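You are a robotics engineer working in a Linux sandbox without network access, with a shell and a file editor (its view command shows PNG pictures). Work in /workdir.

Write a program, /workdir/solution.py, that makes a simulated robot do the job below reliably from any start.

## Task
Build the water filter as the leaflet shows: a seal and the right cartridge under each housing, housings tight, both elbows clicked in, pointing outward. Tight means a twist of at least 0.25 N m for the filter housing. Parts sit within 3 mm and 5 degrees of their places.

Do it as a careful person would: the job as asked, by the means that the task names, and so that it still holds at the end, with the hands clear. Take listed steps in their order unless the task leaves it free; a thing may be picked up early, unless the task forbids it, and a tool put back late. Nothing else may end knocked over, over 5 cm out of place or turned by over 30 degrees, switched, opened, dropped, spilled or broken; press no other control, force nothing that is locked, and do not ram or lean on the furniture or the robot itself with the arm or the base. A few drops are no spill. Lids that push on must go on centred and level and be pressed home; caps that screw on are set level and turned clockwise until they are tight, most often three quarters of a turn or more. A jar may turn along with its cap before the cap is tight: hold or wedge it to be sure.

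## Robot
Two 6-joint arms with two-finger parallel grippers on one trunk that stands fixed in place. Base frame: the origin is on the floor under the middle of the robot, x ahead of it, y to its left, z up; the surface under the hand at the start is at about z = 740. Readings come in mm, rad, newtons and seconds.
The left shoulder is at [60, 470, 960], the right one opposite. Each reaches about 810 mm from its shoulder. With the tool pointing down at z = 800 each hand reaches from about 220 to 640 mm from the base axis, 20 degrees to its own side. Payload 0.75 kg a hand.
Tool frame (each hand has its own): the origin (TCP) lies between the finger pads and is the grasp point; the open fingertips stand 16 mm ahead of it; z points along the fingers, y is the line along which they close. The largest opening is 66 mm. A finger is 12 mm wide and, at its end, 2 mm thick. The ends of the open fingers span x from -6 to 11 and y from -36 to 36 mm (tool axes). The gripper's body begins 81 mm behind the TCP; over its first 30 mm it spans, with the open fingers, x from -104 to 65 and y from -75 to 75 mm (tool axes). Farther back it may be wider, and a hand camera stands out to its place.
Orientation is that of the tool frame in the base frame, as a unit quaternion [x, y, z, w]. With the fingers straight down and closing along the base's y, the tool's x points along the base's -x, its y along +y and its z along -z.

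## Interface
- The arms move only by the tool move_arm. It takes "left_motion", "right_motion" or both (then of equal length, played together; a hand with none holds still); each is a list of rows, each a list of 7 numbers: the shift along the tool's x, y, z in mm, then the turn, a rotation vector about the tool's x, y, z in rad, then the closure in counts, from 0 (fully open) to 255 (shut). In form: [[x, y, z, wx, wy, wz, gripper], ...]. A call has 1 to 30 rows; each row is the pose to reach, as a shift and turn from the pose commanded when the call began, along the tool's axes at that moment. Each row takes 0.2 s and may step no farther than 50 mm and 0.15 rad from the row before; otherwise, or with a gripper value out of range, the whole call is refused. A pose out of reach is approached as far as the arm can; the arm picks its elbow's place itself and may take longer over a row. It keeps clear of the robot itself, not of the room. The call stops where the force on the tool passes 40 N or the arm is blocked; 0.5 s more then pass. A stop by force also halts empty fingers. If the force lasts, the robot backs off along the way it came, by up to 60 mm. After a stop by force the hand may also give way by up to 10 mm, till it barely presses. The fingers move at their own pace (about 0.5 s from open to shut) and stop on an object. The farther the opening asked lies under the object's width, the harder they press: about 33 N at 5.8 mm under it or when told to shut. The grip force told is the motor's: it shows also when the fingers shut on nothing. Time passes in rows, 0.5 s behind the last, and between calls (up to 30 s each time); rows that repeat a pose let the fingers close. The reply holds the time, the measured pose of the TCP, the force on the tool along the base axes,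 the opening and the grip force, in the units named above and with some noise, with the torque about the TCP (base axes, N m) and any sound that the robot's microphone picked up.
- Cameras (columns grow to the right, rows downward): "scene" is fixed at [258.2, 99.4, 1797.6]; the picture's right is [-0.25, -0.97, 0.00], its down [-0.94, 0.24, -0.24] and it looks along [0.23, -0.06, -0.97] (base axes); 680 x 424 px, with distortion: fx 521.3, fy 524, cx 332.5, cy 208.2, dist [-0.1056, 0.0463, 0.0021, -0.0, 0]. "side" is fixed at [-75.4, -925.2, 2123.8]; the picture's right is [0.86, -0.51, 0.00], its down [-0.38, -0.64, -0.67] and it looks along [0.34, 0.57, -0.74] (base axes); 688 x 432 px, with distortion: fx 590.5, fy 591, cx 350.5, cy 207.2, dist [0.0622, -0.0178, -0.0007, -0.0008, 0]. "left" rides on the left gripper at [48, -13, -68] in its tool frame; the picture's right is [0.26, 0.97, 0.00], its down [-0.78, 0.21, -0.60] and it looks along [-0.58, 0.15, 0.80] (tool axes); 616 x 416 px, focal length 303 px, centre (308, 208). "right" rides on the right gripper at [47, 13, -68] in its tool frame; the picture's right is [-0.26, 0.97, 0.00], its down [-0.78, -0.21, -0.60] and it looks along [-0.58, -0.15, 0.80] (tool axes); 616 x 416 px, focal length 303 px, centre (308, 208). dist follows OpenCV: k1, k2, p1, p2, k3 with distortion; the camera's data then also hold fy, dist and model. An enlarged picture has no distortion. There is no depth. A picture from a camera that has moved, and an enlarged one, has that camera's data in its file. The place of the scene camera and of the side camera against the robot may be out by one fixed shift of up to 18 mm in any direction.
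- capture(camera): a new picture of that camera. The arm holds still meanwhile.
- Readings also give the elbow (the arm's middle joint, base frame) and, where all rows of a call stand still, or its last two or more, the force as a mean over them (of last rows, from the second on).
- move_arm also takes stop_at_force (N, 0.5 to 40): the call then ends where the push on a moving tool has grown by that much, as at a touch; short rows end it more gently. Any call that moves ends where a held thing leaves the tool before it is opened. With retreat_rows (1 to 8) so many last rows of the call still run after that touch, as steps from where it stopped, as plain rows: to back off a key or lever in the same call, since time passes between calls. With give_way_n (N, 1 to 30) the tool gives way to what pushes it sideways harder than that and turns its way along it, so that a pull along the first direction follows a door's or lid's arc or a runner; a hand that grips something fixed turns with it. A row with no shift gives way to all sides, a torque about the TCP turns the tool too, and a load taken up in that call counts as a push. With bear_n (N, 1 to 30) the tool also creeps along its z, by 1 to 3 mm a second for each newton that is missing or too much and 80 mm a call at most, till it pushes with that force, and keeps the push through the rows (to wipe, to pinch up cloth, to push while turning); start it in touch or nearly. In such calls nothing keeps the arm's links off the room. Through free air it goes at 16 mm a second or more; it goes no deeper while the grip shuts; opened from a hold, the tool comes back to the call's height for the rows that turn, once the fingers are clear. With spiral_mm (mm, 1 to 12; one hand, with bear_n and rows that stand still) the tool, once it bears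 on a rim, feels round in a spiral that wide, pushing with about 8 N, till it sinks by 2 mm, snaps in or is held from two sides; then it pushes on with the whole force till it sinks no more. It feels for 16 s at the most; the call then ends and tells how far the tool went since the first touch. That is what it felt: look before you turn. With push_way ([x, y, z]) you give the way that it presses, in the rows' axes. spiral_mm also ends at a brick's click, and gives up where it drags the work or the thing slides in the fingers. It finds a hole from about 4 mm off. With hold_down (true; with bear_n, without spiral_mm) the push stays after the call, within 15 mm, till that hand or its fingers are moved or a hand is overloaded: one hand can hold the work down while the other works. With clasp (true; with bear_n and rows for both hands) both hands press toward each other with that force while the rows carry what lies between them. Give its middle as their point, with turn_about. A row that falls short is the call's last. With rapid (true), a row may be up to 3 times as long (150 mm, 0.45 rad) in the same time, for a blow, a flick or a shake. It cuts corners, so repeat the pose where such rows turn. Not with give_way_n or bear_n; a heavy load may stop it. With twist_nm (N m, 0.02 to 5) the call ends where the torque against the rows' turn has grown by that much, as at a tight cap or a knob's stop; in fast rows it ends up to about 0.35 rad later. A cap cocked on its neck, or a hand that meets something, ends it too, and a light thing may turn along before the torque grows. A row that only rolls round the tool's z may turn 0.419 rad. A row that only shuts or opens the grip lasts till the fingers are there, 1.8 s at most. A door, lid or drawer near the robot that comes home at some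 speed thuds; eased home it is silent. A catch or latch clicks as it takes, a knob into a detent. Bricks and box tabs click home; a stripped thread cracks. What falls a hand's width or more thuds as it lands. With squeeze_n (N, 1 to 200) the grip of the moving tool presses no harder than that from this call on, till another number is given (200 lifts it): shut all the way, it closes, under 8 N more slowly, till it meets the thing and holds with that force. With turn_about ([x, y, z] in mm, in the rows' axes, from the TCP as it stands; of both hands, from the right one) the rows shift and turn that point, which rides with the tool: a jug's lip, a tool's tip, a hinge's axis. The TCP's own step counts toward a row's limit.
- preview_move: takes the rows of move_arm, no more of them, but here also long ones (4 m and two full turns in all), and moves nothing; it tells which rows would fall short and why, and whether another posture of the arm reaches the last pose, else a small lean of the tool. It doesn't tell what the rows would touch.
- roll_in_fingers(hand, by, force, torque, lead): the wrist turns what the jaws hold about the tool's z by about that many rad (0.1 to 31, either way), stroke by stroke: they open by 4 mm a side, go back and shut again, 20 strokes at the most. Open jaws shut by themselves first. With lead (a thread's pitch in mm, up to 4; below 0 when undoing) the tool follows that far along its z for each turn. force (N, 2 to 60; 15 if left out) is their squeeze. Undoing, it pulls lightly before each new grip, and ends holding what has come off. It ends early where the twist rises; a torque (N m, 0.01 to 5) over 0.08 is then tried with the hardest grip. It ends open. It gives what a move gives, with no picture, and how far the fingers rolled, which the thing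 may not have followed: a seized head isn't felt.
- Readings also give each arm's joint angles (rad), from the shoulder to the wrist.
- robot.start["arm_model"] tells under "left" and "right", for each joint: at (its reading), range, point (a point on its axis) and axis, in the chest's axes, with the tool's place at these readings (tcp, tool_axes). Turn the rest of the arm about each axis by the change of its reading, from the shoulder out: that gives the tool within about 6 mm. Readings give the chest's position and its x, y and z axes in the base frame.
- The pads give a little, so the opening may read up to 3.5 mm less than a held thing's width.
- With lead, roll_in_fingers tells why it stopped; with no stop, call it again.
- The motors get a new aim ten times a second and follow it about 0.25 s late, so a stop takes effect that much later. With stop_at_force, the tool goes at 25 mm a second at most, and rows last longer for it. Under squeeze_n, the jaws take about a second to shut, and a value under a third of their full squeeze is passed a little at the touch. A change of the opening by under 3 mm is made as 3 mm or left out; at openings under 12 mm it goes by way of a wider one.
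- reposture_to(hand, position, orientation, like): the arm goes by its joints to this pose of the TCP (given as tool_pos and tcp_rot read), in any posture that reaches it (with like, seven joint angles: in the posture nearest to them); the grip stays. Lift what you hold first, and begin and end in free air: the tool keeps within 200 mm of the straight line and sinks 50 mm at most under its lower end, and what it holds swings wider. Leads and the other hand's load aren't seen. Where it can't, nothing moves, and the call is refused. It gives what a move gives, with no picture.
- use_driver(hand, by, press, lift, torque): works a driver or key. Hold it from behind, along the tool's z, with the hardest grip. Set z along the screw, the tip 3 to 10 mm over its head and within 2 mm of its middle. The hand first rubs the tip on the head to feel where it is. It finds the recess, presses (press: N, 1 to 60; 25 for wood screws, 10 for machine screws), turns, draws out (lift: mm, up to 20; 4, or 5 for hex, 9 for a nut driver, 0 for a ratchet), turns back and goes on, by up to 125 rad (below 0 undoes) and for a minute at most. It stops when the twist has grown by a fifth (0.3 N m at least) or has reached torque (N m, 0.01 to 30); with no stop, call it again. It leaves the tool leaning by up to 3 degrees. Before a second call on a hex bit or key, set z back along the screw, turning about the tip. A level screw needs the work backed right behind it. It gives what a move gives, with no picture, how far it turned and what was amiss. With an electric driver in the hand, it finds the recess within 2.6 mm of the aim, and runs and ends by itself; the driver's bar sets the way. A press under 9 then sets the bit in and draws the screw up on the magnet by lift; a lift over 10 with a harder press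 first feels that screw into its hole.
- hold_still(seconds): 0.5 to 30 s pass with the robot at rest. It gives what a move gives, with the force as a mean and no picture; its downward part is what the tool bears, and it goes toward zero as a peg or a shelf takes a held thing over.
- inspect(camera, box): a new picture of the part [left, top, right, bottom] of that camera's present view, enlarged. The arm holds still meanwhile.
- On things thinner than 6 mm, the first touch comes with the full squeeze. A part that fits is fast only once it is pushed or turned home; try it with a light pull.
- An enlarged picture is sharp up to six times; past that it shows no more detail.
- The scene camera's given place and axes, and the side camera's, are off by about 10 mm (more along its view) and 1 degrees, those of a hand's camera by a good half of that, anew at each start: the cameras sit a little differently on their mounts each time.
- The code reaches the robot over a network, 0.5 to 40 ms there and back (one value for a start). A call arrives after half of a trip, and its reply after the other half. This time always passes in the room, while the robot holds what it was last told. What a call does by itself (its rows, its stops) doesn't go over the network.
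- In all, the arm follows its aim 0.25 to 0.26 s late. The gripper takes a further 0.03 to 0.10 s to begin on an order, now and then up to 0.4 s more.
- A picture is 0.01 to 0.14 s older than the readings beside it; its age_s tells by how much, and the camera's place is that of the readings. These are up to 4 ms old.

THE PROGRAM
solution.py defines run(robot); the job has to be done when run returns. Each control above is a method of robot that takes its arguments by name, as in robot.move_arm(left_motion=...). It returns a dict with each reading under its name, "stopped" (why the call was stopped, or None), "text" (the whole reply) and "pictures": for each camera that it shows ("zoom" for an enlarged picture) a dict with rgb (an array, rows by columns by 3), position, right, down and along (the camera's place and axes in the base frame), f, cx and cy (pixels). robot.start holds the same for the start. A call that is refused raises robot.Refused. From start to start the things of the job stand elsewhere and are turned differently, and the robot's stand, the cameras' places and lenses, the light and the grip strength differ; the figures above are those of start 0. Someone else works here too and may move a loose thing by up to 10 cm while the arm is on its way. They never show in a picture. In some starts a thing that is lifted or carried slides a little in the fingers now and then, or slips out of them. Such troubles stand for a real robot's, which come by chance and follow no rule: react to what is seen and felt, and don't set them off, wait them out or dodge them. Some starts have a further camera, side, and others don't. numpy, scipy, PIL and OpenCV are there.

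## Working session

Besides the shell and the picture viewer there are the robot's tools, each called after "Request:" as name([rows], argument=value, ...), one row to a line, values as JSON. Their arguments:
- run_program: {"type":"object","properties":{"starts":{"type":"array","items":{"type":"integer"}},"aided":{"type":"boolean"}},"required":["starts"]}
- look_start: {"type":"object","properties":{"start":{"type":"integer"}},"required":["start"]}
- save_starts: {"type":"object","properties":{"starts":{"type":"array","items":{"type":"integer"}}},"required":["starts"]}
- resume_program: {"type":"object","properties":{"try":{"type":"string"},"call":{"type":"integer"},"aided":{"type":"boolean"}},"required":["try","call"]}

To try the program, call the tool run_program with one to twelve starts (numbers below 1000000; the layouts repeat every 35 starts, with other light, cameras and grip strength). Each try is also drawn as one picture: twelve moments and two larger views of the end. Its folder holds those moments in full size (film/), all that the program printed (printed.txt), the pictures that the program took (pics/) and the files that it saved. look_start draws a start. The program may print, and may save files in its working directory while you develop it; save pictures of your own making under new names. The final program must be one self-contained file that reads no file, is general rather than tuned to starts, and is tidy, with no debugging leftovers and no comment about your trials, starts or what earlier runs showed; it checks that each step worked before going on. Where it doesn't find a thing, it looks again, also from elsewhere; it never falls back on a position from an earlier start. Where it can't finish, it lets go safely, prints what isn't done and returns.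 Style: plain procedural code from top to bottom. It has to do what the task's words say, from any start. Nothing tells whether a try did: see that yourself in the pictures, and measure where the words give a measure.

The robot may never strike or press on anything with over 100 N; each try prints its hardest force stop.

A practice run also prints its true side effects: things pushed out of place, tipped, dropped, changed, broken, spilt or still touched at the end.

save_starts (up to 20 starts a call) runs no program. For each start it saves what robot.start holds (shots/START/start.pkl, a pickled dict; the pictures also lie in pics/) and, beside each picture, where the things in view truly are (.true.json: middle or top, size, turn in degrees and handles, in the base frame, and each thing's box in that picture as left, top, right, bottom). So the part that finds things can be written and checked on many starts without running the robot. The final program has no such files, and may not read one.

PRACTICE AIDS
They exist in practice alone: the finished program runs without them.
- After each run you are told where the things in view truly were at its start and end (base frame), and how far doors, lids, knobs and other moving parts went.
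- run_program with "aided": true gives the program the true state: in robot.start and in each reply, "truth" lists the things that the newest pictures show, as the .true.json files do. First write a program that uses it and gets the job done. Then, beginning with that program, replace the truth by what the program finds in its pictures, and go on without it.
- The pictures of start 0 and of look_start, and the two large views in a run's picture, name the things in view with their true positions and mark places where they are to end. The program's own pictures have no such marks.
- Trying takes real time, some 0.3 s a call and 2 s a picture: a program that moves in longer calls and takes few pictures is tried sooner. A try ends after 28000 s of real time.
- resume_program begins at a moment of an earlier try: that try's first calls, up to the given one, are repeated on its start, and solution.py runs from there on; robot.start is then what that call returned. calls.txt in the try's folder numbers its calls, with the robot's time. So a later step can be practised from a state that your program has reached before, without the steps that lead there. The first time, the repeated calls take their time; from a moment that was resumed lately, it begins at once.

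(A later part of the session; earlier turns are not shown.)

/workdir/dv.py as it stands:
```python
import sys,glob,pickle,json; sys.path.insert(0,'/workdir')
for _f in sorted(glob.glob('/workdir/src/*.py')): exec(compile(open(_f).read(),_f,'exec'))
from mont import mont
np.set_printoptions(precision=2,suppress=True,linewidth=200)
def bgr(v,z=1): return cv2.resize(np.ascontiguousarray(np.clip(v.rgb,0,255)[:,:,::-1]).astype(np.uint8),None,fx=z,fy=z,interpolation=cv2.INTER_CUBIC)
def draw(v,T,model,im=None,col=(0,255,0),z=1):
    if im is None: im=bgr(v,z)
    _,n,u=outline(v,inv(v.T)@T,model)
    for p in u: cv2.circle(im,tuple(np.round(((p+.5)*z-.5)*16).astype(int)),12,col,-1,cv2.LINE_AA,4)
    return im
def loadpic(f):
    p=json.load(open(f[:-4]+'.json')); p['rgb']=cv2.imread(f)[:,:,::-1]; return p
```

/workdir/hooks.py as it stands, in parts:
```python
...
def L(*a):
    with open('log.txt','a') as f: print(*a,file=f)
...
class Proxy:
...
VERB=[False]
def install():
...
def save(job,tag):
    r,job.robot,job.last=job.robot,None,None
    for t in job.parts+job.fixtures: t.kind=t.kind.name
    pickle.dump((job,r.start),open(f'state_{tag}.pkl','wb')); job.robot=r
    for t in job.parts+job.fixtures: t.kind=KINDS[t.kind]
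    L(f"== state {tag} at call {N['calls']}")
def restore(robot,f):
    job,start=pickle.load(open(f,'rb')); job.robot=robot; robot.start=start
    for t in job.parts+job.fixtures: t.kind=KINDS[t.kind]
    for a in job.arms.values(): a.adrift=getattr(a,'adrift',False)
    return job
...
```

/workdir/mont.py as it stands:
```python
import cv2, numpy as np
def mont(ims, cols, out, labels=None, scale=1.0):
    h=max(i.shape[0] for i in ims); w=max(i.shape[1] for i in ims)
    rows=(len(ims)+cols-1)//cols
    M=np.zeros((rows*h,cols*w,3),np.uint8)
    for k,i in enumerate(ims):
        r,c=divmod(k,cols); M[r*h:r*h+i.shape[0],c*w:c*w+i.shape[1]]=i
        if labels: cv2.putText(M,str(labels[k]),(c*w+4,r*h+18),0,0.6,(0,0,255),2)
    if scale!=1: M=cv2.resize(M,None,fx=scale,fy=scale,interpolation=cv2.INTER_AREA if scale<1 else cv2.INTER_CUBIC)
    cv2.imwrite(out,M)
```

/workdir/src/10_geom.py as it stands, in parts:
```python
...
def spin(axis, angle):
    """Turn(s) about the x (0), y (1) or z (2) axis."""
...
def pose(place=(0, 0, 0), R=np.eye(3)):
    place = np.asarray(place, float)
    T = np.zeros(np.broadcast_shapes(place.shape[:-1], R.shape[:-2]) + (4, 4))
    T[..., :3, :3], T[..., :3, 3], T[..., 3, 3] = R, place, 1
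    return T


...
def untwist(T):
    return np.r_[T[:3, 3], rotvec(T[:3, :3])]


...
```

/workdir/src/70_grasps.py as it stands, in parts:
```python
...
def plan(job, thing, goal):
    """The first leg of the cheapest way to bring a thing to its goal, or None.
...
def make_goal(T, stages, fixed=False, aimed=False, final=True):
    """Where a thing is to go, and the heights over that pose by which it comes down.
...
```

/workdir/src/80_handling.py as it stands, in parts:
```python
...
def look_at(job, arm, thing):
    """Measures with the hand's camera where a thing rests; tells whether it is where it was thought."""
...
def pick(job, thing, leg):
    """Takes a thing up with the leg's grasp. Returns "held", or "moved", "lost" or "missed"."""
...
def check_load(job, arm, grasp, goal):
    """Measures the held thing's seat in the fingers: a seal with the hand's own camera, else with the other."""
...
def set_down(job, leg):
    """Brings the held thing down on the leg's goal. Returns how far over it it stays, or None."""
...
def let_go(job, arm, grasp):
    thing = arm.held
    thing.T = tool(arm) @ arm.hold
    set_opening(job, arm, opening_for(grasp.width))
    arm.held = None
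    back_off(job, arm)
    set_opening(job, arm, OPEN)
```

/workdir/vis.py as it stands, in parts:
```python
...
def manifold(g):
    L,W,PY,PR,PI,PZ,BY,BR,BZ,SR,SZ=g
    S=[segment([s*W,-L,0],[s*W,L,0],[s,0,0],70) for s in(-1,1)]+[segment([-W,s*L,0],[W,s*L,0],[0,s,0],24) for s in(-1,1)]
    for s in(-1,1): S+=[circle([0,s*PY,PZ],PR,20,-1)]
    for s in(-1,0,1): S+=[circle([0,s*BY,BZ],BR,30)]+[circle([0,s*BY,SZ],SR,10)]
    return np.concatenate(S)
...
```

```bash
cd /workdir && cat src/70_grasps.py src/80_handling.py src/85_housings.py; cat sim.py tab.py t13.py sh.py
```

```text
# ---------------------------------------------------------------- grasps and plans

BACK = 55.0      # from how far the fingers come in along their own axis
REGRASP = 6.0    # what it costs to put a thing down on the way
ROLLS = (0.0, np.pi)


def make_grasp(point, R, contact, width, cost):
    """The tool, with axes R, has its contact point on this point of the thing."""
    return Record(T=pose(np.array(point, float) - R @ contact, R), contact=contact, width=width, cost=cost)


def body_grasps(width, heights):
    """Grasps across a round body; heights maps each height of the grasp to its cost."""
    return [make_grasp([0, 0, z], tool_axes(tilt, 0, roll), [PAD, 0, 3], width, cost + 0.5 * (roll > 0))
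            for z, cost in heights.items() for tilt in np.radians(np.arange(0, 141, 10)) for roll in ROLLS
            if z + 55 * (tilt > 1) > 80]


def seal_grasps():
    """Grasps by a seal's wall, with the lowest corner of the fingertips a little under its middle."""
    grasps = []
    for depth, cost in ((3.2, 0.0), (1.7, 2.0)):
        for tilt in np.radians(np.arange(0, 51, 10)):
            for roll in ROLLS:
                R = tool_axes(tilt, 0, roll)
                share = min(tilt / 0.6, 1)
                corner, lift = [PAD + 5 * np.cos(roll) * share, 0, 16], 5 * np.sin(tilt) * (1 - share)
                grasps += [make_grasp([0, side * 26.3, 2 - depth + lift], R, corner, 4.0,
                                      cost + 0.5 * (roll > 0) + 4 * tilt ** 2 / depth) for side in (-1, 1)]
    return grasps


def elbow_grasps():
    """Grasps from either side of an elbow that close along its branch, or else along its stem."""
    grasps = []
    for side in (np.pi / 2, -np.pi / 2):
        for tilt in np.radians(np.arange(30, 151, 10)):
            for roll in ROLLS:
                R = tool_axes(tilt, side, roll)
                grasps += [make_grasp([8, 0, 18.1], R, [PAD, 0, 11.5], 34, 0.5 * (roll > 0)),
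                           make_grasp([0, 0, 6.15], spin(1, np.pi / 2) @ R, [PAD, 0, 12], 43.7, 1.5 + 0.5 * (roll > 0))]
    return grasps


def grasps_of(kind):
    if kind is SEAL:
        return seal_grasps()
    if kind is HOUSING:
        return body_grasps(55.2, {104: 0.0, 75: 1.0, 40: 1.5})
    return elbow_grasps() if kind in ELBOWS else body_grasps(41, {82: 0.0, 55: 1.5})


def opening_for(width):
    return np.minimum(OPEN, width + np.where(width < 10, 9, 14))


def stance_costs(job, arm, blocks, T, width, rise):
    """How awkward each tool pose is for taking or leaving a thing; infinite where it won't do.

    From each pose the tool has to get out both ways: back along its axis, and up by rise.
    """
    shape, T = T.shape[:-2], T.reshape(-1, 4, 4)
    openings = np.broadcast_to(opening_for(width), shape).ravel()
    cost = np.full(len(T), np.inf)
    chosen = np.flatnonzero((T[:, 2, 2] < -0.25) & (np.abs(T[:, 2, 1]) < 0.6))
    ways = np.stack([T[chosen], T[chosen] @ pose([0, 0, -BACK]), shifted(T[chosen], rise * UP)], 1)
    q = inverse(arm.hand, ways)
    good = (slack(q).min(1) > 0) & (np.ptp(q, axis=1).max(1) < 1.0)
    chosen, ways, q = chosen[good], ways[good], q[good]
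    if len(chosen):
        fingers = finger_points(OPEN)
        at_tip = fingers[:, 2] > -5
        fingers = fingers + (openings[chosen, None, None] - OPEN) / 2 * np.sign(fingers) * [0, 1, 0]
        tips = clearance(blocks, apply(ways[:, 0], fingers[:, at_tip]))
        rest = np.minimum(clearance(blocks, *arm_balls(arm, q)),
                          clearance(blocks, apply(ways, fingers[:, None, ~at_tip]))).min(1)
        cost[chosen] = np.where((tips > 0) & (rest > 2), (
            2 * np.maximum(1 - tips / 5, 0) + 5 * np.maximum(1 - rest / 16, 0) ** 2
            + 4 * np.maximum(1 - slack(q).min(1) / 0.25, 0) ** 2 + 10 * T[chosen, 2, 1] ** 2
            + 1.5 * (1 + T[chosen, 2, 2]) + 0.15 * q[:, 0, 3] ** 2 + 0.03 * q[:, 0, 5] ** 2), np.inf)
    return cost.reshape(shape)


def spins(count):
    return pose(R=spin(2, wrap(fan(count))))


def grasp_costs(job, thing, T, turns, rise, turn_cost=0.0):
    """For each hand and grasp, the cost of holding the thing at pose T, turned about its axis as suits best."""
    grasps, blocks = grasps_of(thing.kind), obstacles(job, [thing])
    poses = T @ turns @ np.array([g.T for g in grasps])[:, None]
    widths = np.array([[g.width] for g in grasps])
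    return np.array([(stance_costs(job, arm, blocks, poses, widths, rise) + turn_cost).min(1)
                     for arm in job.arms.values()])


def stopovers(job, thing):
    """Poses on free parts of the table in which a thing may be put down on its way."""
    spots = grid((60, 300, 0), 30) + np.r_[job.manifold.T[0, 3] - 175, 0, TABLE]
    blocks = obstacles(job, [thing])
    room = np.min([[np.min(norm(apply(part.T, cuboid(-part.half, part.half) * [1, t, 1])[:, :2] - spot[:2]))
                    for spot in spots] for part in blocks for t in (0, 0.5, 1)], 0)
    chosen = []
    for spot in spots[np.argsort(0.12 * np.abs(spots[:, 1]) - np.minimum(room, 130))]:
        if len(chosen) < 4 and all(norm(spot - other) > 100 for other in chosen):
            chosen.append(spot)
    rests = thing.kind.rests
    rests = rests[::2] if thing.kind in ELBOWS else rests[:1] + rests[1::len(rests) // 12 or 1]
    poses = [shifted(rest, spot * [1, 1, 0]) for spot in chosen for rest in rests]
    points = surface_points(thing.kind)
    return [T for T in poses if clearance(blocks, apply(T, points), table=False) > 20]


def plan(job, thing, goal):
    """The first leg of the cheapest way to bring a thing to its goal, or None.

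    A leg names the arm, the grasp and where the thing goes: the goal, or a stopover on the table.
    """
    grasps = grasps_of(thing.kind)
    own = np.array([g.cost for g in grasps])
    free = spins(1 if thing.kind in ELBOWS else 36)
    first = own + grasp_costs(job, thing, thing.T, free, 35)
    last = grasp_costs(job, thing, goal.T, spins(36), goal.stages[0], goal.turn_cost(36))
    total, places = first + last, []
    if total.min() > REGRASP + 2:
        places = stopovers(job, thing)
    if places:
        middles = np.array([grasp_costs(job, thing, shifted(T, 0.5 * UP), free[::2], 35) for T in places])
        onward = REGRASP + (middles + own + last).min((1, 2))
        onward = np.minimum(onward, REGRASP + (middles + own + (middles + onward[:, None, None]).min(0)).min((1, 2)))
        via = middles + onward[:, None, None]
        total = first + np.minimum(last, via.min(0))
    if not np.isfinite(total.min()):
        return None
    h, g = np.unravel_index(total.argmin(), total.shape)
    leg = Record(arm=list(job.arms.values())[h], grasp=grasps[g], goal=goal, cost=total.min())
    if places and via[:, h, g].min() < last[h, g]:
        leg.goal = table_goal(thing, places[via[:, h, g].argmin()])
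    return leg


def make_goal(T, stages, fixed=False, aimed=False, final=True):
    """Where a thing is to go, and the heights over that pose by which it comes down.

    Unless fixed, it may be turned about its axis; if aimed, such a turn has to be made good later.
    """
    def turn_cost(count):
        turn = np.abs(wrap(fan(count)))
        return np.where(turn < 0.01, 0, np.inf if fixed else aimed * (2 + turn))
    return Record(T=T, stages=stages, turn_cost=turn_cost, final=final)


def table_goal(thing, T):
    return make_goal(shifted(T, 0.5 * UP), (35, -3), fixed=thing.kind in ELBOWS, final=False)


def best_stance(job, arm, thing, T, G, width, rise, turn_cost):
    """The best tool pose for the grasp G of a thing at pose T, turned about its axis; or None."""
    poses = T @ spins(len(turn_cost)) @ G
    cost = stance_costs(job, arm, obstacles(job, [thing]), poses, width, rise) + turn_cost
    cost += 0.3 * np.abs(inverse(arm.hand, poses) - joints(arm)).max(1)
    return poses[cost.argmin()] if np.isfinite(cost.min()) else None


# ---------------------------------------------------------------- picking up and putting down

def fit_near(view, kind, poses, moves, prior, covariance):
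    """Fit of a thing in a close view, begun from the best of the poses after the best of the moves."""
    pixels_per_mm = view.f[0] / norm(apply(inv(view.T) @ prior, kind.middle))
    start = best_start(view, kind.model, poses, moves, round(max(0.8, 0.7 * pixels_per_mm), 1))
    spreads = max(1.1, 0.45 * pixels_per_mm) * np.array([4, 3, 2, 1.5, 1.2, 1, 1])
    return fit_pose([view], kind.model, start, covariance, spreads, prior)


def look_at(job, arm, thing):
    """Measures with the hand's camera where a thing rests; tells whether it is where it was thought."""
    view = masked(job, hand_view(job, arm), [thing])
    turns = (0,) if lean(thing.T) < 0.5 else (-0.2, -0.1, 0, 0.1, 0.2)
    poses = [turned(thing.T, spin(2, a), middle(thing)) for a in turns]
    if thing.kind is HOUSING:
        poses = [T @ pose(R=spin(2, a)) for T in poses for a in fan(3, np.pi / 3)]
    fit = fit_near(view, thing.kind, poses, pose(grid((14, 14, 0), 2)), thing.T, rest_doubt(thing.kind, thing.T, 10))
    if fit.share < 0.55 or fit.count < 30:
        return False
    thing.T = fit.T
    return True


def look_out(job, arm, target, thing, postures=(), distances=(200, 260, 330, 420)):
    """Takes a free hand to where it has a clear view of the target; tells whether it got there.

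    It keeps out of the way of the other arm, also in the postures that this is yet to take.
    """
    other = other_arm(job, arm)
    q = viewpoints(job, arm, target, distances, (0.1, 0.4, 0.7), 30, 0.15)
    for posture in postures:
        q = q[apart(*arm_spheres(arm, q), other, posture) > 45] if len(q) else q
    if not len(q):
        return False
    rays = (forward(arm.hand, q) @ arm.mount)[:, :3, 3] - target
    points = target + unit(rays)[:, None] * np.linspace(35, norm(rays), 24).T[..., None]
    bare = Record(**{**vars(other), "held": None})
    free = np.minimum(clearance(obstacles(job, [thing]), points, table=False), apart(points, 0, bare, joints(other)))
    across = np.abs(unit(rays) @ tool(other)[:3, 1]) if other.held else 1
    cost = (3 * np.maximum(1 - free / 25, 0) + 2 * (1 - across) + norm(rays) / 200
            + 0.15 * np.abs(q - joints(arm)).max(1) + 2 * np.maximum(unit(rays)[:, 2] - 0.6, 0))
    return any(travel(job, arm, posture) for posture in q[np.argsort(cost)[:3]])


def close_view(job, arm, points, but):
    """An enlarged view of these points by a hand's camera, set right by what it shows of the manifold."""
    whole = as_view(job.robot.start["pictures"][arm.hand], tool(arm) @ arm.mount)
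    u, size = project(whole, points), np.array(whole.rgb.shape[1::-1])
    half = size / 2 * np.clip(((np.ptp(u, axis=0) + 40) / size).max(), 0.25, 1)
    centre = np.clip((u.min(0) + u.max(0)) / 2, half, size - half)
    view = masked(job, enlarge(job, arm.hand, np.r_[centre - half, centre + half], whole.T))
    T = job.manifold.T
    spreads = view.f[0] / whole.f[0] * np.array([3, 2, 1.5, 1, 0.8]) + 0.5
    fit = fit_pose([view], MANIFOLD, T, doubt(T, view.T, 0.5, 0.004), spreads)
    if fit.share > 0.45 and fit.count > 25:
        view.T = T @ inv(fit.T) @ view.T
    job.last = fit
    return masked(job, view, but)


def look_at_load(job, arm, grasp, view):
    """Measures in a view how the held thing sits in the fingers; tells whether that worked."""
    thing, T = arm.held, tool(arm)
    pinch = T @ pose(grasp.contact)
    prior = T @ arm.hold
    poses = [turned(prior, rot(a * T[:3, 1]), pinch[:3, 3]) for a in (0, -0.08, 0.08, -0.2, 0.2, -0.4, 0.4)]
    covariance = doubt(prior, pinch, [4, 0.7, 4], [0.02, 0.15, 0.02])
    covariance += doubt(prior, prior, 0, [0, 0, 0.3 * (thing.kind is HOUSING)])
    fit = fit_near(view, thing.kind, poses, pose(grid((8, 0, 8), 2) @ T[:3, :3].T), prior, covariance)
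    if fit.share < 0.5 or fit.count < 25:
        return False
    thing.T, arm.hold = fit.T, inv(T) @ fit.T
    return True


def close_on(job, arm, grasp):
    """Shuts the fingers on a thing; tells whether they stopped at its width."""
    set_opening(job, arm, 0, squeeze_n=200)
    return holds(arm, grasp)


def pick(job, thing, leg):
    """Takes a thing up with the leg's grasp. Returns "held", or "moved", "lost" or "missed"."""
    arm, grasp = leg.arm, leg.grasp
    turn_cost = np.zeros(1 if thing.kind in ELBOWS else 72)
    stance = best_stance(job, arm, thing, thing.T, grasp.T, grasp.width, 35, turn_cost)
    park(job, other_arm(job, arm))
    if arm.width < OPEN - 2:
        set_opening(job, arm, OPEN)
    if stance is None or not travel(job, arm, inverse(arm.hand, stance @ pose([0, 0, -BACK]))):
        return "missed"
    if not look_at(job, arm, thing):
        return "lost"
    before, stance = stance, best_stance(job, arm, thing, thing.T, grasp.T, grasp.width, 35, turn_cost)
    if stance is None or norm(difference(stance, before) * np.repeat([1, 60], 3)) > 20:
        return "moved"
    arm.closure = closure_for(opening_for(grasp.width))
    if glide(job, arm, stance @ pose([0, 0, -0.8 * BACK]), stance, tolerance=1.5) < 3 and close_on(job, arm, grasp):
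        hold = inv(tool(arm)) @ thing.T
        hold[1, 3] -= apply(hold @ grasp.T, grasp.contact)[1]
        arm.held, arm.hold = thing, hold
        follow(job, arm, [inverse(arm.hand, shifted(stance, z * UP)) for z in (10, 35)], pace=0.3)
        return "held"
    set_opening(job, arm, opening_for(grasp.width))
    back_off(job, arm)
    return "missed"


def back_off(job, arm):
    T = tool(arm)
    follow(job, arm, [inverse(arm.hand, T @ pose([0, 0, -d])) for d in (0.3 * BACK, BACK)], pace=0.4)


def holds(arm, grasp):
    return grasp.width - 6 < arm.width < grasp.width + 4 and arm.width > 1.5


def levelled(arm, T):
    """The tool pose that brings the held thing to the place of T, with its axis along that of T."""
    P = tool(arm) @ arm.hold
    return pose(T[:3, 3], align(P[:3, 2], T[:3, 2]) @ P[:3, :3]) @ inv(arm.hold)


def check_load(job, arm, grasp, goal):
    """Measures the held thing's seat in the fingers: a seal with the hand's own camera, else with the other."""
    thing = arm.held
    if thing.kind is SEAL:
        view = masked(job, hand_view(job, arm), [thing])
    else:
        points = np.vstack([apply(tool(arm) @ arm.hold, surface_points(thing.kind)), goal.T[:3, 3]])
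        view = close_view(job, other_arm(job, arm), points, [thing])
    return look_at_load(job, arm, grasp, view)


def set_down(job, leg):
    """Brings the held thing down on the leg's goal. Returns how far over it it stays, or None."""
    arm, grasp, goal, thing = leg.arm, leg.grasp, leg.goal, leg.arm.held
    stance = best_stance(job, arm, thing, goal.T, inv(arm.hold), grasp.width, goal.stages[0], goal.turn_cost(72))
    if stance is None or not travel(job, arm, inverse(arm.hand, shifted(stance, goal.stages[0] * UP))):
        return None
    if thing.kind is not SEAL:
        target = goal.T[:3, 3] + 0.6 * goal.stages[0] * UP
        look_out(job, other_arm(job, arm), target, thing, [inverse(arm.hand, stance)])
    for high, low in zip(goal.stages, goal.stages[1:]):
        check_load(job, arm, grasp, goal)
        stance = levelled(arm, goal.T)
        step = 16 if high - low > 50 else 7
        over = low + glide(job, arm, shifted(stance, high * UP), shifted(stance, low * UP), step, step, 0.7)
        if over > low + 5:
            break
    return over


def let_go(job, arm, grasp):
    thing = arm.held
    thing.T = tool(arm) @ arm.hold
    set_opening(job, arm, opening_for(grasp.width))
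    arm.held = None
    back_off(job, arm)
    set_opening(job, arm, OPEN)


# ---------------------------------------------------------------- screwing a housing on

THREAD_START, THREAD_END = 11.0, 4.0    # height of the housing's rim over the manifold's top
NOTCH = np.radians(6)                   # step of a stroke
TIGHT = 0.5                             # N m as read; the joints' friction makes up some 0.15 of it


def cone(job, arm, housing, T, turns):
    """The postures of tool pose T turned about the housing's axis, and the room that each has to spare."""
    centre = pose(housing.T[:3, 3])
    poses = centre @ pose(R=spin(2, turns)) @ inv(centre) @ T
    q = inverse(arm.hand, poses)
    blocks = obstacles(job, [housing])
    room = np.minimum(clearance(blocks, apply(poses, finger_points(OPEN))), clearance(blocks, *arm_balls(arm, q)) - 3)
    return q, np.minimum(room - 3, 100 * (slack(q) - 0.1))


def run_length(spare):
    """How many postures from the first on have room."""
    return int(np.argmin(np.r_[spare, -1] > 0))


def plan_stroke(job, housing):
    """The arm, and the tool pose with which the longest clockwise stroke begins; the stroke's length."""
    best = (-np.inf, None)
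    turns = -NOTCH * np.arange(90)
    for arm in job.arms.values():
        for tilt in np.radians([10, 15, 20, 25, 30, 40]):
            for roll in ROLLS:
                T = pose(housing.T[:3, 3]) @ make_grasp([0, 0, 110], tool_axes(tilt, 0, roll), [PAD, 0, 5], 0, 0).T
                q, spare = cone(job, arm, housing, T, turns)
                for k in np.flatnonzero(spare[:60] > 0):
                    count = min(run_length(spare[k:]), 25)
                    merit = count - 6 * tilt + 0.3 * min(spare[k:k + count].min(), 12) - 4 * np.ptp(q[k:k + count, 3])
                    if merit > best[0] and count > 3:
                        best = (merit, (arm, turned(T, spin(2, turns[k]), housing.T[:3, 3]), count))
    return best[1]


def twist_on(job, arm):
    """Torque with which the held housing resists being turned clockwise."""
    return job.robot.hold_still(seconds=0.5)[arm.hand + "_wrist_torque"][2]


def stroke(job, arm, housing, count):
    """Turns the gripped housing clockwise by up to so many notches; returns the turn and whether it got stiff."""
    start = tool(arm)
    q, spare = cone(job, arm, housing, shifted(start, -2.5 * UP), -NOTCH * np.arange(1, count))
    count = run_length(spare + 4)
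    stopped = count and follow(job, arm, q[:count], twist_nm=0.3)
    return (heading(start[:3, 1]) - heading(tool(arm)[:3, 1])) % (2 * np.pi), bool(stopped)


def nip_up(job, arm, housing):
    """Turns the gripped housing on in small steps; tells whether the twist passed what counts as tight."""
    for q in cone(job, arm, housing, tool(arm), -np.radians(np.arange(1, 7)))[0]:
        follow(job, arm, [q])
        if twist_on(job, arm) > TIGHT:
            return True
    return False


def screw_on(job, housing):
    """Screws a housing that stands on its thread down by strokes; tells whether it got tight."""
    found = plan_stroke(job, housing)
    if found is None:
        return False
    arm, start, count = found
    park(job, other_arm(job, arm))
    if not travel(job, arm, inverse(arm.hand, start @ pose([0, 0, -BACK]))):
        return False
    glide(job, arm, start @ pose([0, 0, -0.8 * BACK]), start, 12, 8, 1.5)
    gone, stiff, tight = 0.0, 0, False
    while not tight and stiff < 4 and gone < 12 * np.pi:
        set_opening(job, arm, 0, squeeze_n=22 if stiff < 2 else 200)
        if not 48 < arm.width < 60:
            break
        tight = stiff > 0 and nip_up(job, arm, housing)
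        turn, stopped = (0, False) if tight else stroke(job, arm, housing, count)
        gone, stiff = gone + turn, stiff + stopped
        set_opening(job, arm, OPEN)
        if not tight:
            start = shifted(start, -turn / (2 * np.pi) * 2.3 * UP * (gone < 6 * np.pi))
            back = cone(job, arm, housing, start, -np.linspace(turn, 0, int(turn / 0.25) + 2))[0]
            follow(job, arm, back[1:])
    set_opening(job, arm, OPEN)
    back_off(job, arm)
    return tight
"""offline: jobs built from the truth, to test the planner"""
from dv import *
from tab import truth
import time
MAN=[(478,2),(483,0),(482,100),(472,-15),(485,-12),(470,0),(486,5),(478,-42),(470,0),(475,102),(490,5),(472,2),(465,48),(474,3),(500,-32),(470,108),(483,6),(483,7),(485,50),(480,72),(472,15),(471,-15),(487,-12),(537,50),(483,52),(468,-97),(472,-42),(472,-10),(522,57),(487,88),(463,107),(476,-11),(528,-47),(470,-16),(531,-6)]
def fake(s,side=1):
    st=pickle.load(open(f'shots/{s}/start.pkl','rb')); job=make_job(Record(start=st))
    for a in job.arms.values(): a.read=parked(a.hand)
    job.manifold.T=pose([*MAN[s],780]); job.fixtures[1].T=pose([MAN[s][0]+190,MAN[s][1]+20,740])
    for t in truth(s):
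        n=t['name'].replace('filter ','').replace(' ring','').replace('parts ','')
        for p in job.parts+job.fixtures[2:]:
            if p.kind.name==n and p.T is None:
                c=np.array(t['centre']); y=np.radians(t['yaw'])
                if n=='board': p.T=pose([*c[:2],740],spin(2,y))
                elif t['tilt']==0: p.T=pose([*c[:2],t['foot_top_z'][0]],spin(2,y))
                elif n=='housing': R=spin(2,y)@spin(1,np.pi/2); p.T=pose(c-R@[0,0,71],R)
                else: R=spin(2,y)@spin(0,side*np.pi/2); p.T=pose(c-R@[8,0,6],R)
                break
    return job
def simulate(job,thing,goal):
    out=''
    for k in range(4):
        t0=time.time(); leg=plan(job,thing,goal)
        if leg is None: return out+'NONE'
        tilt=np.degrees(np.arccos(-leg.grasp.T[2,2])); out+=f"{leg.arm.hand[0]}{tilt:.0f}"+(f"({leg.cost:.0f})" if k==0 else '')
        thing.T=leg.goal.T
        if leg.goal is goal: return out
        out+='>'
if __name__=='__main__':
  for s in map(int,sys.argv[1:]):
    job=fake(s); M=job.manifold.T; t0=time.time(); o=[]
    P=lambda k:[p for p in job.parts if p.kind is k and p.T is not None]
    for t,y in zip(P(SEAL),(85,0,-85)): o.append('S:'+simulate(job,t,make_goal(M@pose([0,y,0]),42,2.5)))
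    for k,y in list(zip(CARTRIDGES,(85,0,-85)))[::-1]: o.append('C:'+simulate(job,P(k)[0],make_goal(M@pose([0,y,12]),32)))
    for t,y in zip(P(HOUSING),(-85,0,85)): o.append('H:'+simulate(job,t,make_goal(M@pose([0,y,6]),120)))
    for k,y in zip(ELBOWS,(1,-1)): o.append('E:'+simulate(job,P(k)[0],make_goal(M@pose([0,y*148,3],spin(2,y*np.pi/2)),30,aimed=True)))
    print(s,' '.join(o),round(time.time()-t0),flush=True)
import json,glob,pickle,numpy as np
def truth(s):
    T={}
    for f in glob.glob(f'shots/{s}/pics/*.true.json'):
        for t in json.load(open(f))['things']:
            T[(t['name'],tuple(t['centre']))]=t
    return sorted(T.values(),key=lambda t:t['name'])
if __name__=='__main__':
  for s in range(37):
    T=truth(s)
    o=[]
    for t in T:
        if t['name'] in('seal ring','leaflet'): continue
        c=t['centre']
        n={'filter housing':'H','blue elbow':'Eb','red elbow':'Er','parts board':'B','carbon cartridge':'Cc','sediment cartridge':'Cw','softener cartridge':'Co'}.get(t['name'],t['name'])
        o.append(f"{n}({c[0]:.0f},{c[1]:.0f}"+(f",{c[2]:.0f}" if n[0]=='E' or n=='Cc' else '')+(f" y{t['yaw']:.0f}" if t['tilt'] or n=='B' else '')+(f" t{t['tilt']}" if t['tilt'] not in (0,90) else '')+")")
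    L=[t for t in T if t['name']=='leaflet']
    print(s,' '.join(o),'L',(L[0]['centre'][:2],L[0]['yaw']) if L else None)
from dv import *
import time
from tab import truth
def test(f,s):
    v=pickle.load(open(f,'rb')); v.rgb=v.rgb.astype(np.float32); t0=time.time(); v.channels={}
    st=pickle.load(open(f'shots/{s%35}/start.pkl','rb'))
    job=make_job(Record(start=st))
    for a in job.arms.values(): a.read=parked(a.hand)
    print([round(a.mount_share,2) for a in job.arms.values()],find_manifold(job,v)); search(job,v,job.fixtures[1:]+job.parts)
    im=draw(v,job.manifold.T,MANIFOLD); v.hidden=None
    print(s,round(time.time()-t0),' '.join(f'{t.kind.name[:4]}{[float(x) for x in t.scores]}' for t in job.fixtures[1:]+job.parts))
    for t in job.fixtures+job.parts:
        if t.T is not None: draw(v,t.T,t.kind.model,im,(0,0,255))
    return im,job
if __name__=='__main__':
  R=[test(f'runs/010_start{s}/tv.pkl',s) for s in(0,25)]
  mont([r[0] for r in R],2,'v/a.png',scale=.8); pickle.dump([(r[1].manifold.T,[t.T for t in r[1].fixtures+r[1].parts]) for r in R],open('j.pkl','wb'))
  job=R[0][1]
  for arm in job.arms.values():
    t0=time.time(); q=viewpoints(job,arm,job.manifold.T[:3,3],(200,260,320),(.15,.5,.85)); print(len(q),time.time()-t0)
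    print(len(viewpoints(job,arm,job.manifold.T[:3,3],(340,380),(.3,.5),55)))
    for x in q[::20]: t0=time.time(); w=route(job,arm,x); print(x,len(w),round(time.time()-t0,2))
# usage: python sh.py RUNDIR glob cols scale -> v/m.jpg
import sys,glob,cv2,os
from mont import mont
d=sys.argv[1]; fs=[f for g in sys.argv[2].split(',') for f in sorted(glob.glob(f'runs/{d}*/{g}'))]
mont([cv2.imread(f) for f in fs],int(sys.argv[3]),'/workdir/v/m.jpg',[os.path.basename(f)[:-4] for f in fs],float(sys.argv[4]))
```

```bash
cd /workdir && ls runs/024_start0 | head -80; tail -30 runs/024_start0/log.txt; cat shots/0/pics/000_scene.true.json | head -c 3000; python tab.py
```

```text
calls.txt
film
film.png
fit001.jpg
fit001.pkl
fit002.jpg
fit002.pkl
fit003.jpg
fit003.pkl
fit004.jpg
fit004.pkl
fit005.jpg
fit005.pkl
fit006.jpg
fit006.pkl
fit007.jpg
fit007.pkl
fit008.jpg
fit008.pkl
fit009.jpg
fit009.pkl
fit010.jpg
fit010.pkl
fit011.jpg
fit011.pkl
fit012.jpg
fit012.pkl
log.txt
pics
printed.txt
solution.py
state_h-85.pkl
state_h0.pkl
state_h85.pkl
  opening c238 66.0 -> 66.0 0.0
  opening c240 0.0 -> 56.4 19.4
  stroke c241 144 of 144 False [  0.31  -1.03 113.09] [0.0, -0.19, 0.14] [-13.2, 10.3, -1.0]
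  opening c242 66.0 -> 66.0 0.1
  opening c244 0.0 -> 56.4 19.7
  stroke c245 144 of 144 False [  0.54  -1.75 112.36] [-0.07, -0.52, 0.16] [-14.4, 10.8, 0.7]
  opening c246 66.0 -> 66.0 0.0
  opening c248 0.0 -> 57.2 19.6
  stroke c249 144 of 144 False [  0.22  -1.32 110.86] [-0.01, -0.23, 0.21] [-12.4, 10.0, 1.2]
  opening c250 66.0 -> 66.0 0.1
  opening c252 0.0 -> 57.5 19.5
  stroke c253 144 of 144 False [  0.29  -1.34 109.71] [0.04, -0.28, 0.17] [-14.9, 11.4, 0.2]
  opening c254 66.0 -> 66.0 0.0
  opening c256 0.0 -> 57.2 19.2
  stroke c257 144 of 144 False [  0.37  -0.35 108.49] [-0.01, -0.44, 0.18] [-14.2, 11.2, 0.1]
  opening c258 66.0 -> 66.0 0.0
  opening c260 0.0 -> 55.9 19.5
  stroke c261 144 of 144 False [  0.35  -0.79 108.35] [-0.09, -0.42, 0.19] [-14.8, 11.1, -0.5]
  opening c262 66.0 -> 65.8 0.1
  opening c264 0.0 -> 56.7 20.1
   # 265 stopped in row 18 (left hand): the torque grew by the amount asked; the commanded pose is now the measured one []
  stroke c265 93 of 144 True [  2.1   -1.39 107.38] [-0.18, -0.16, -0.39] [-5.7, 4.9, 0.3]
  opening c266 66.0 -> 66.0 0.2
  opening c268 0.0 -> 56.2 20.0
  twist 0.19
  twist 0.54
  opening c273 66.0 -> 66.0 0.0
  opening c274 66.0 -> 66.0 0.1
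 screw_on c275 True
== state h85 at call 275
{"time_s": 0.0, "things": [{"name": "seal ring", "centre": [608.0, -218.0, 760.0], "size": [57.0, 56.0, 4.0], "yaw": -101.0, "tilt": 0, "foot_top_z": [758.0, 762.0], "box": [415, 132, 441, 157]}, {"name": "sediment cartridge", "centre": [345.0, 411.0, 791.0], "size": [42.0, 40.0, 102.0], "yaw": 98.0, "tilt": 0, "foot_top_z": [740.0, 842.0], "box": [136, 323, 174, 347]}, {"name": "seal ring", "centre": [590.0, -307.0, 760.0], "size": [57.0, 56.0, 4.0], "yaw": -101.0, "tilt": 0, "foot_top_z": [758.0, 762.0], "box": [456, 130, 481, 156]}, {"name": "carbon cartridge", "centre": [299.0, 122.0, 791.0], "size": [42.0, 40.0, 102.0], "yaw": 134.0, "tilt": 0, "foot_top_z": [740.0, 842.0], "box": [308, 312, 319, 334]}, {"name": "seal ring", "centre": [661.0, -274.0, 760.0], "size": [57.0, 56.0, 4.0], "yaw": -101.0, "tilt": 0, "foot_top_z": [758.0, 762.0], "box": [433, 105, 458, 129]}, {"name": "softener cartridge", "centre": [462.0, 309.0, 791.0], "size": [42.0, 40.0, 102.0], "yaw": 166.0, "tilt": 0, "foot_top_z": [740.0, 842.0], "box": [179, 249, 212, 278]}, {"name": "filter housing", "centre": [585.0, 73.0, 769.0], "size": [58.0, 58.0, 142.0], "yaw": 110.0, "tilt": 90, "foot_top_z": [740.0, 798.0], "box": [265, 167, 334, 197]}, {"name": "filter housing", "centre": [566.0, 261.0, 811.0], "size": [58.0, 58.0, 142.0], "yaw": -72.0, "tilt": 0, "foot_top_z": [740.0, 882.0], "box": [189, 186, 229, 228]}, {"name": "filter housing", "centre": [584.0, 397.0, 769.0], "size": [58.0, 58.0, 142.0], "yaw": -106.0, "tilt": 90, "foot_top_z": [740.0, 798.0], "box": [111, 188, 179, 244]}, {"name": "red elbow", "centre": [475.0, -287.0, 749.0], "size": [34.0, 18.0, 44.0], "yaw": -68.0, "tilt": 90, "foot_top_z": [739.0, 758.0], "box": [470, 185, 487, 207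]}, {"name": "blue elbow", "centre": [454.0, -206.0, 750.0], "size": [34.0, 18.0, 44.0], "yaw": 124.0, "tilt": 90, "foot_top_z": [738.0, 762.0], "box": [430, 202, 453, 220]}, {"name": "parts board", "centre": [625.0, -300.0, 750.0], "size": [220.0, 130.0, 21.0], "yaw": -101.0, "tilt": 0, "foot_top_z": [740.0, 761.0], "box": [408, 102, 512, 163]}, {"name": "leaflet", "centre": [754.0, 63.0, 873.0], "size": [420.0, 193.0, 265.0], "yaw": -88.0, "tilt": 0, "foot_top_z": [740.0, 1005.0], "box": [154, 0, 391, 178]}]}0 Eb(454,-206,750 y124) Cc(299,122,791) H(585,73 y110) H(566,261) H(584,397 y-106) B(625,-300 y-101) Er(475,-287,749 y-68) Cw(345,411) Co(462,309) L ([754.0, 63.0], -88.0)
1 Eb(742,-331,749 y122) Cc(433,275,791) H(606,138) H(586,270 y143) H(544,408) B(541,-330 y-88) Er(592,-525,749 y-12) Cw(427,496) Co(389,357) L None
2 Eb(519,-392,749 y-69) Cc(447,352,791) H(586,123 y-67) H(620,389) H(689,386 y-65) Er(384,-290,749 y143) Cw(414,430) Co(540,444) L None
3 Eb(401,-455,749 y-10) Cc(347,276,791) H(581,166 y-96) H(612,311) H(505,404) B(639,-360 y-92) Er(333,-325,749 y14) Cw(380,394) Co(468,316) L None
4 Eb(528,-472,762 y48) Cc(372,215,791) H(645,211 y45) H(595,328 y159) H(668,458 y8) B(575,-377 y-90) Er(330,-323,749 y74) Cw(465,328) Co(371,285) L None
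5 Eb(628,-490,749 y15) Cc(561,303,791) H(610,147 y-61) H(663,295) H(521,414) Er(529,-468,749 y-92) Cw(330,320) Co(398,297) L None
6 Eb(410,-432,749 y149) Cc(501,268,791) H(677,181) H(577,220) H(677,397) B(576,-346 y-88) Er(314,-362,749 y97) Cw(523,384) Co(446,336) L None
7 Eb(422,-567,749 y7) Cc(598,50,791) H(630,165 y-118) H(578,257) H(594,409 y-90) B(515,-388 y-87) Er(434,-491,749 y21) Cw(422,303) Co(386,197) L None
8 Eb(696,-312,749 y19) Cc(365,268,791) H(602,158 y132) H(658,280) H(633,400 y3) B(500,-384 y-103) Er(395,-444,749 y-150) Cw(424,391) Co(518,284) L None
9 Eb(624,-336,751 y-145) Cc(436,363,791) H(623,253 y-59) H(592,402 y-105) H(583,538) B(567,-247 y-111) Er(487,-348,753 y-142) Cw(276,469) Co(350,350) L None
10 Eb(435,-456,749 y-8) Cc(497,230,791) H(584,119 y-27) H(655,309) H(647,432 y55) B(545,-320 y-88) Er(474,-527,749 y118) Cw(324,392) Co(398,349) L None
11 Eb(722,-475,749 y28) Cc(523,278,791) H(562,134 y140) H(636,270 y115) H(629,434 y6) B(510,-327 y-99) Er(478,-509,749 y19) Cw(373,378) Co(436,234) L None
12 Eb(675,-293,749 y54) Cc(483,308,791) H(590,179 y-60) H(607,309 y32) H(623,432 y-41) B(465,-330 y-117) Er(383,-430,752 y-154) Cw(350,391) Co(464,381) L None
13 Eb(705,-421,749 y-71) Cc(355,133,791) H(616,58 y119) H(587,279 y-171) H(647,412 y80) B(517,-367 y-99) Er(520,-485,753 y-88) Cw(452,325) Co(379,263) L None
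14 Eb(694,-503,754 y162) Cc(343,57,791) H(577,95 y161) H(566,248 y-127) H(572,353 y-115) Er(419,-490,749 y-58) Cw(426,375) Co(441,292) L None
15 Eb(566,-371,752 y111) Cc(491,353,791) H(624,204 y98) H(652,356 y50) H(547,521) B(583,-247 y-95) Er(420,-261,749 y10) Cw(462,472) Co(364,407) L None
16 Eb(549,-493,749 y144) Cc(462,244,791) H(585,123 y-39) H(600,300) H(552,407) B(644,-305 y-71) Er(373,-289,749 y-89) Cw(430,373) Co(343,228) L None
17 Eb(706,-363,749 y162) Cc(302,151,791) H(594,160 y-158) H(626,302 y76) H(612,411 y-160) B(597,-331 y-90) Er(460,-536,749 y29) Cw(335,411) Co(479,258) L None
18 Eb(667,-326,749 y-41) Cc(324,311,791) H(602,125 y-39) H(574,353) H(582,441) B(546,-326 y-97) Er(534,-399,757 y-175) Cw(489,525) Co(487,298) L None
19 Eb(557,-347,753 y-19 t107) Cc(374,270,791) H(602,185 y-72) H(655,391) H(672,475 y33) B(503,-230 y-85) Er(697,-428,749 y133) Cw(508,509) Co(406,471) L None
20 Eb(735,-387,749 y-150) Cc(371,174,791) H(594,188 y-166) H(567,274 y3) H(646,390 y121) B(471,-365 y-88) Er(397,-467,753 y150) Cw(420,416) Co(343,237) L None
21 Eb(611,-465,751 y28 t98) Cc(331,133,791) H(608,195 y43) H(564,311) H(648,454 y126) B(612,-346 y-77) Er(439,-271,749 y-179) Cw(374,361) Co(468,333) L None
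22 Eb(657,-441,749 y61) Cc(396,166,791) H(568,83 y-82) H(611,258 y136) H(623,382 y178) B(518,-350 y-98) Er(435,-428,752 y-139 t97) Cw(434,419) Co(409,265) L None
23 Eb(705,-358,755 y18 t113) Cc(439,192,791) H(655,172 y99) H(633,307) H(625,448) Er(740,-443,749 y-162) Cw(456,461) Co(422,282) L None
24 Eb(501,-443,749 y31) Cc(472,336,791) H(568,203 y106) H(595,345) H(660,399 y-63) B(574,-274 y-88) Er(415,-391,749 y59) Cw(461,484) Co(396,329) L None
25 Eb(395,-391,749 y-75) Cc(287,54,791) H(615,-112 y98) H(655,124) H(639,293) B(577,-463 y-89) Er(398,-532,749 y136) Cw(513,263) Co(424,245) L None
26 Eb(451,-491,749 y-118) Cc(521,178,791) H(640,158 y75) H(688,249) H(601,344 y-151) B(581,-380 y-87) Er(344,-495,749 y-84) Cw(403,291) Co(490,246) L None
27 Eb(571,-441,752 y-87 t87) Cc(310,130,791) H(588,144 y-68) H(602,314 y-176) H(619,466 y52) B(543,-321 y-82) Er(393,-507,749 y23) Cw(424,442) Co(358,281) L None
28 Eb(774,-402,749 y-77) Cc(588,258,791) H(679,194 y-69) H(616,338) H(692,453 y-121) B(501,-289 y-104) Er(568,-461,749 y9) Cw(513,339) Co(442,338) L None
29 Eb(676,-326,749 y85) Cc(355,356,791) H(596,118 y127) H(578,339 y124) H(673,385) B(525,-228 y-90) Er(468,-380,749 y-39) Cw(399,467) Co(541,458) L None
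30 Eb(629,-373,749 y159) Cc(374,236,791) H(597,245) H(583,382 y-95) H(534,527) B(557,-216 y-85) Er(488,-342,749 y37) Cw(434,589) Co(350,443) L None
31 Eb(650,-373,750 y93 t96) Cc(465,267,791) H(597,164 y-172) H(603,286 y-153) H(570,469 y137) B(584,-301 y-101) Er(439,-531,749 y-33) Cw(302,385) Co(438,349) L None
32 Eb(719,-427,749 y-100) Cc(486,216,791) H(626,145 y-33) H(656,275) H(667,416 y177) B(568,-437 y-90) Er(584,-549,756 y-49 t106) Cw(560,279) Co(487,291) L None
33 Eb(541,-525,749 y81) Cc(344,50,791) H(571,170 y-78) H(595,295) H(626,391 y-148) B(649,-323 y-62) Er(725,-418,751 y32 t98) Cw(440,379) Co(310,218) L ([757.0, 71.0], -85.0)
34 Eb(672,-494,750 y-31 t97) Cc(353,179,791) H(633,151 y-79) H(573,236 y-109) H(642,461 y-168) B(632,-370 y-87) Er(450,-299,749 y-157) Cw(397,390) Co(522,342) L None
35 Eb(454,-206,750 y124) Cc(299,121,791) H(585,73 y110) H(566,261) H(584,397 y-106) Er(475,-287,749 y-68) Cw(345,411) Co(462,308) L None
36 Eb(742,-331,749 y122) Cc(433,275,791) H(606,138) H(586,270 y143) H(544,408) B(541,-330 y-88) Er(592,-525,749 y-12) Cw(427,496) Co(389,357) L None
```

View /workdir/start0/pics/000_scene.png

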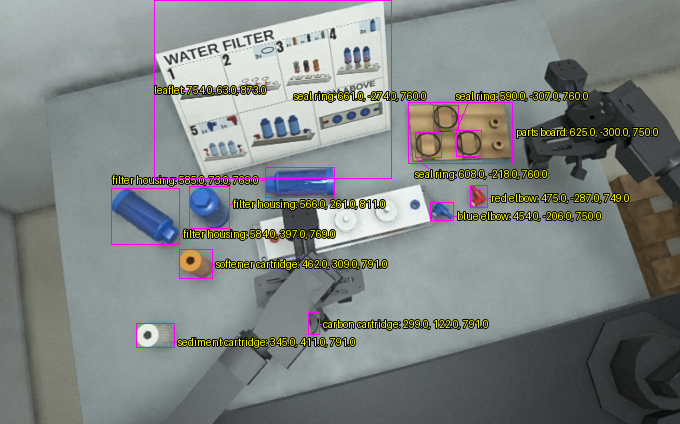

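```bash
cd /workdir && cat > solution.py <<'EOF'
import sys; sys.path.insert(0,'/workdir')
import hooks,dv
hooks.install()
from hooks import *
from dv import *
def move(job,thing,goal):
    for k in range(5):
        leg=plan(job,thing,goal)
        if pick(job,thing,leg)!='held': continue
        assert set_down(job,leg) is not None
        if leg.goal.final: return leg
        let_go(job,leg.arm,leg.grasp); look_at(job,leg.arm,thing)
def run(robot):
    LIMIT[0]=200; robot=Proxy(robot); job=restore(robot,'/workdir/runs/024_start0/state_h85.pkl'); M=job.manifold.T
    e=[p for p in job.parts if p.kind is ELBOWS[1]][0]
    goal=make_goal(M@pose([0,-148,1.5],spin(2,-np.pi/2)),(45,22,0),aimed=True)
    VERB[0]=True
    leg=move(job,e,goal); arm=leg.arm
    L('hold',robot.hold_still(seconds=0.5)['right_wrist_force'])
    check_load(job,arm,leg.grasp,goal); L('elbow in M',untwist(inv(M)@e.T)*[1,1,1,57,57,57])
    job.leg=leg; leg.goal=None
    save(job,'e1')
EOF
```

```text
(no output)
```

Request:
resume_program(try="024_start0", call=472, aided=true)

```text
start 0: the program crashed; ended at 848 s after 13 calls; force stops 6, the hardest at 47 N; side effects: none; picture: runs/025_start0/film.png
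truly, at the start (base frame, mm): seal ring middle [608.0, -218.0, 760.0], turned -101.0 degrees; sediment cartridge middle [345.0, 411.0, 791.0], turned 98.0 degrees; seal ring middle [590.0, -307.0, 760.0], turned -101.0 degrees; carbon cartridge middle [299.0, 122.0, 791.0], turned 134.0 degrees; seal ring middle [661.0, -274.0, 760.0], turned -101.0 degrees; softener cartridge middle [462.0, 309.0, 791.0], turned 166.0 degrees; filter housing middle [585.0, 73.0, 769.0], turned 110.0 degrees; filter housing middle [566.0, 261.0, 811.0], turned -72.0 degrees; filter housing middle [584.0, 397.0, 769.0], turned -106.0 degrees; red elbow middle [475.0, -287.0, 749.0], turned -68.0 degrees; blue elbow middle [454.0, -206.0, 750.0], turned 124.0 degrees; parts board middle [625.0, -300.0, 750.0], turned -101.0 degrees; leaflet middle [754.0, 63.0, 873.0], turned -88.0 degrees
truly, at the end (base frame, mm): seal ring middle [480.0, 85.0, 782.0], turned -46.0 degrees; sediment cartridge middle [479.0, 86.0, 843.0], turned 115.0 degrees; seal ring middle [480.0, -85.0, 782.0], turned -55.0 degrees; carbon cartridge middle [478.0, 0.0, 843.0], turned 178.0 degrees; seal ring middle [480.0, 0.0, 782.0], turned -63.0 degrees; softener cartridge middle [480.0, -84.0, 843.0], turned -147.0 degrees; filter housing middle [480.0, -85.0, 855.0], turned 166.0 degrees; filter housing middle [480.0, 0.0, 855.0], turned -80.0 degrees; filter housing middle [584.0, 397.0, 769.0], turned -106.0 degrees; red elbow middle [475.0, -287.0, 749.0], turned -68.0 degrees; blue elbow middle [454.0, -206.0, 750.0], turned 124.0 degrees
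Traceback (most recent call last):
  File "solution.py", line 18, in run
    leg=move(job,e,goal); arm=leg.arm
                              ^^^^^^^
AttributeError: 'NoneType' object has no attribute 'arm'
```

```bash
cd /workdir && cat runs/025_start0/log.txt; tail -3 runs/024_start0/calls.txt | cut -c1-200; python sh.py 025 'fit*.jpg' 3 0.8
```

```text
plan c0 t0 blue elbow [ 459.33 -203.77  748.57] lean 90 right tilt 90 w 43.7 roll False cost 14.6 to [ 240.98 -222.39  749.5 ] final False
   # 1 None ['left hand out of reach, approached as far as the arm can: row 1 (row 1: the arm would meet the other arm; short by 33.0 mm and 0.017 rad)', 'the left wrist leant on something, up to 5 N']
   # 2 None ['right hand out of reach, approached as far as the arm can: row 1 (row 1: the arm would meet the other arm; short by 26.0 mm and 0.035 rad)']
   # 3 None ['right hand out of reach, approached as far as the arm can: row 1 (row 1: the arm would meet the other arm; short by 8.0 mm and 0.105 rad)']
  fit1 c4 blue elbow share 0.00 n 0 moved [0. 0. 0.] [0. 0. 0.] lean 90.0 | est [ 452.25 -203.84  748.65] true-est [ 1.75 -2.16  1.35] tilt 90 yaw 124.0
 pick c4 lost
plan c4 t834 blue elbow [ 459.33 -203.77  748.57] lean 90 right tilt 90 w 43.7 roll False cost 14.6 to [ 240.98 -222.39  749.5 ] final False
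   # 6 None ['right hand out of reach, approached as far as the arm can: row 2 (row 2: the arm is stretched; short by 19.0 mm and 0.0 rad)']
  fit2 c7 blue elbow share 0.00 n 0 moved [0. 0. 0.] [0. 0. 0.] lean 90.0 | est [ 452.25 -203.84  748.65] true-est [ 1.75 -2.16  1.35] tilt 90 yaw 124.0
 pick c7 lost
plan c7 t842 blue elbow [ 459.33 -203.77  748.57] lean 90 right tilt 90 w 43.7 roll False cost 14.6 to [ 240.98 -222.39  749.5 ] final False
   # 8 None ['right hand out of reach, approached as far as the arm can: row 1 (row 1: the arm is stretched; short by 33.0 mm and 0.017 rad)']
  fit3 c9 blue elbow share 0.00 n 0 moved [0. 0. 0.] [0. 0. 0.] lean 90.0 | est [ 452.25 -203.84  748.65] true-est [ 1.75 -2.16  1.35] tilt 90 yaw 124.0
 pick c9 lost
plan c9 t844 blue elbow [ 459.33 -203.77  748.57] lean 90 right tilt 90 w 43.7 roll False cost 14.6 to [ 240.98 -222.39  749.5 ] final False
   # 10 None ['right hand out of reach, approached as far as the arm can: row 1 (row 1: the arm is stretched; short by 35.0 mm and 0.017 rad)']
  fit4 c11 blue elbow share 0.00 n 0 moved [0. 0. 0.] [0. 0. 0.] lean 90.0 | est [ 452.25 -203.84  748.65] true-est [ 1.75 -2.16  1.35] tilt 90 yaw 124.0
 pick c11 lost
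plan c11 t846 blue elbow [ 459.33 -203.77  748.57] lean 90 right tilt 90 w 43.7 roll False cost 14.6 to [ 240.98 -222.39  749.5 ] final False
   # 12 None ['right hand out of reach, approached as far as the arm can: row 1 (row 1: the arm is stretched; short by 34.0 mm and 0.017 rad)']
  fit5 c13 blue elbow share 0.00 n 0 moved [0. 0. 0.] [0. 0. 0.] lean 90.0 | est [ 452.25 -203.84  748.65] true-est [ 1.75 -2.16  1.35] tilt 90 yaw 124.0
 pick c13 lost
470 906.0 s move_arm
471 907.1 s move_arm
472 908.6 s move_arm
```

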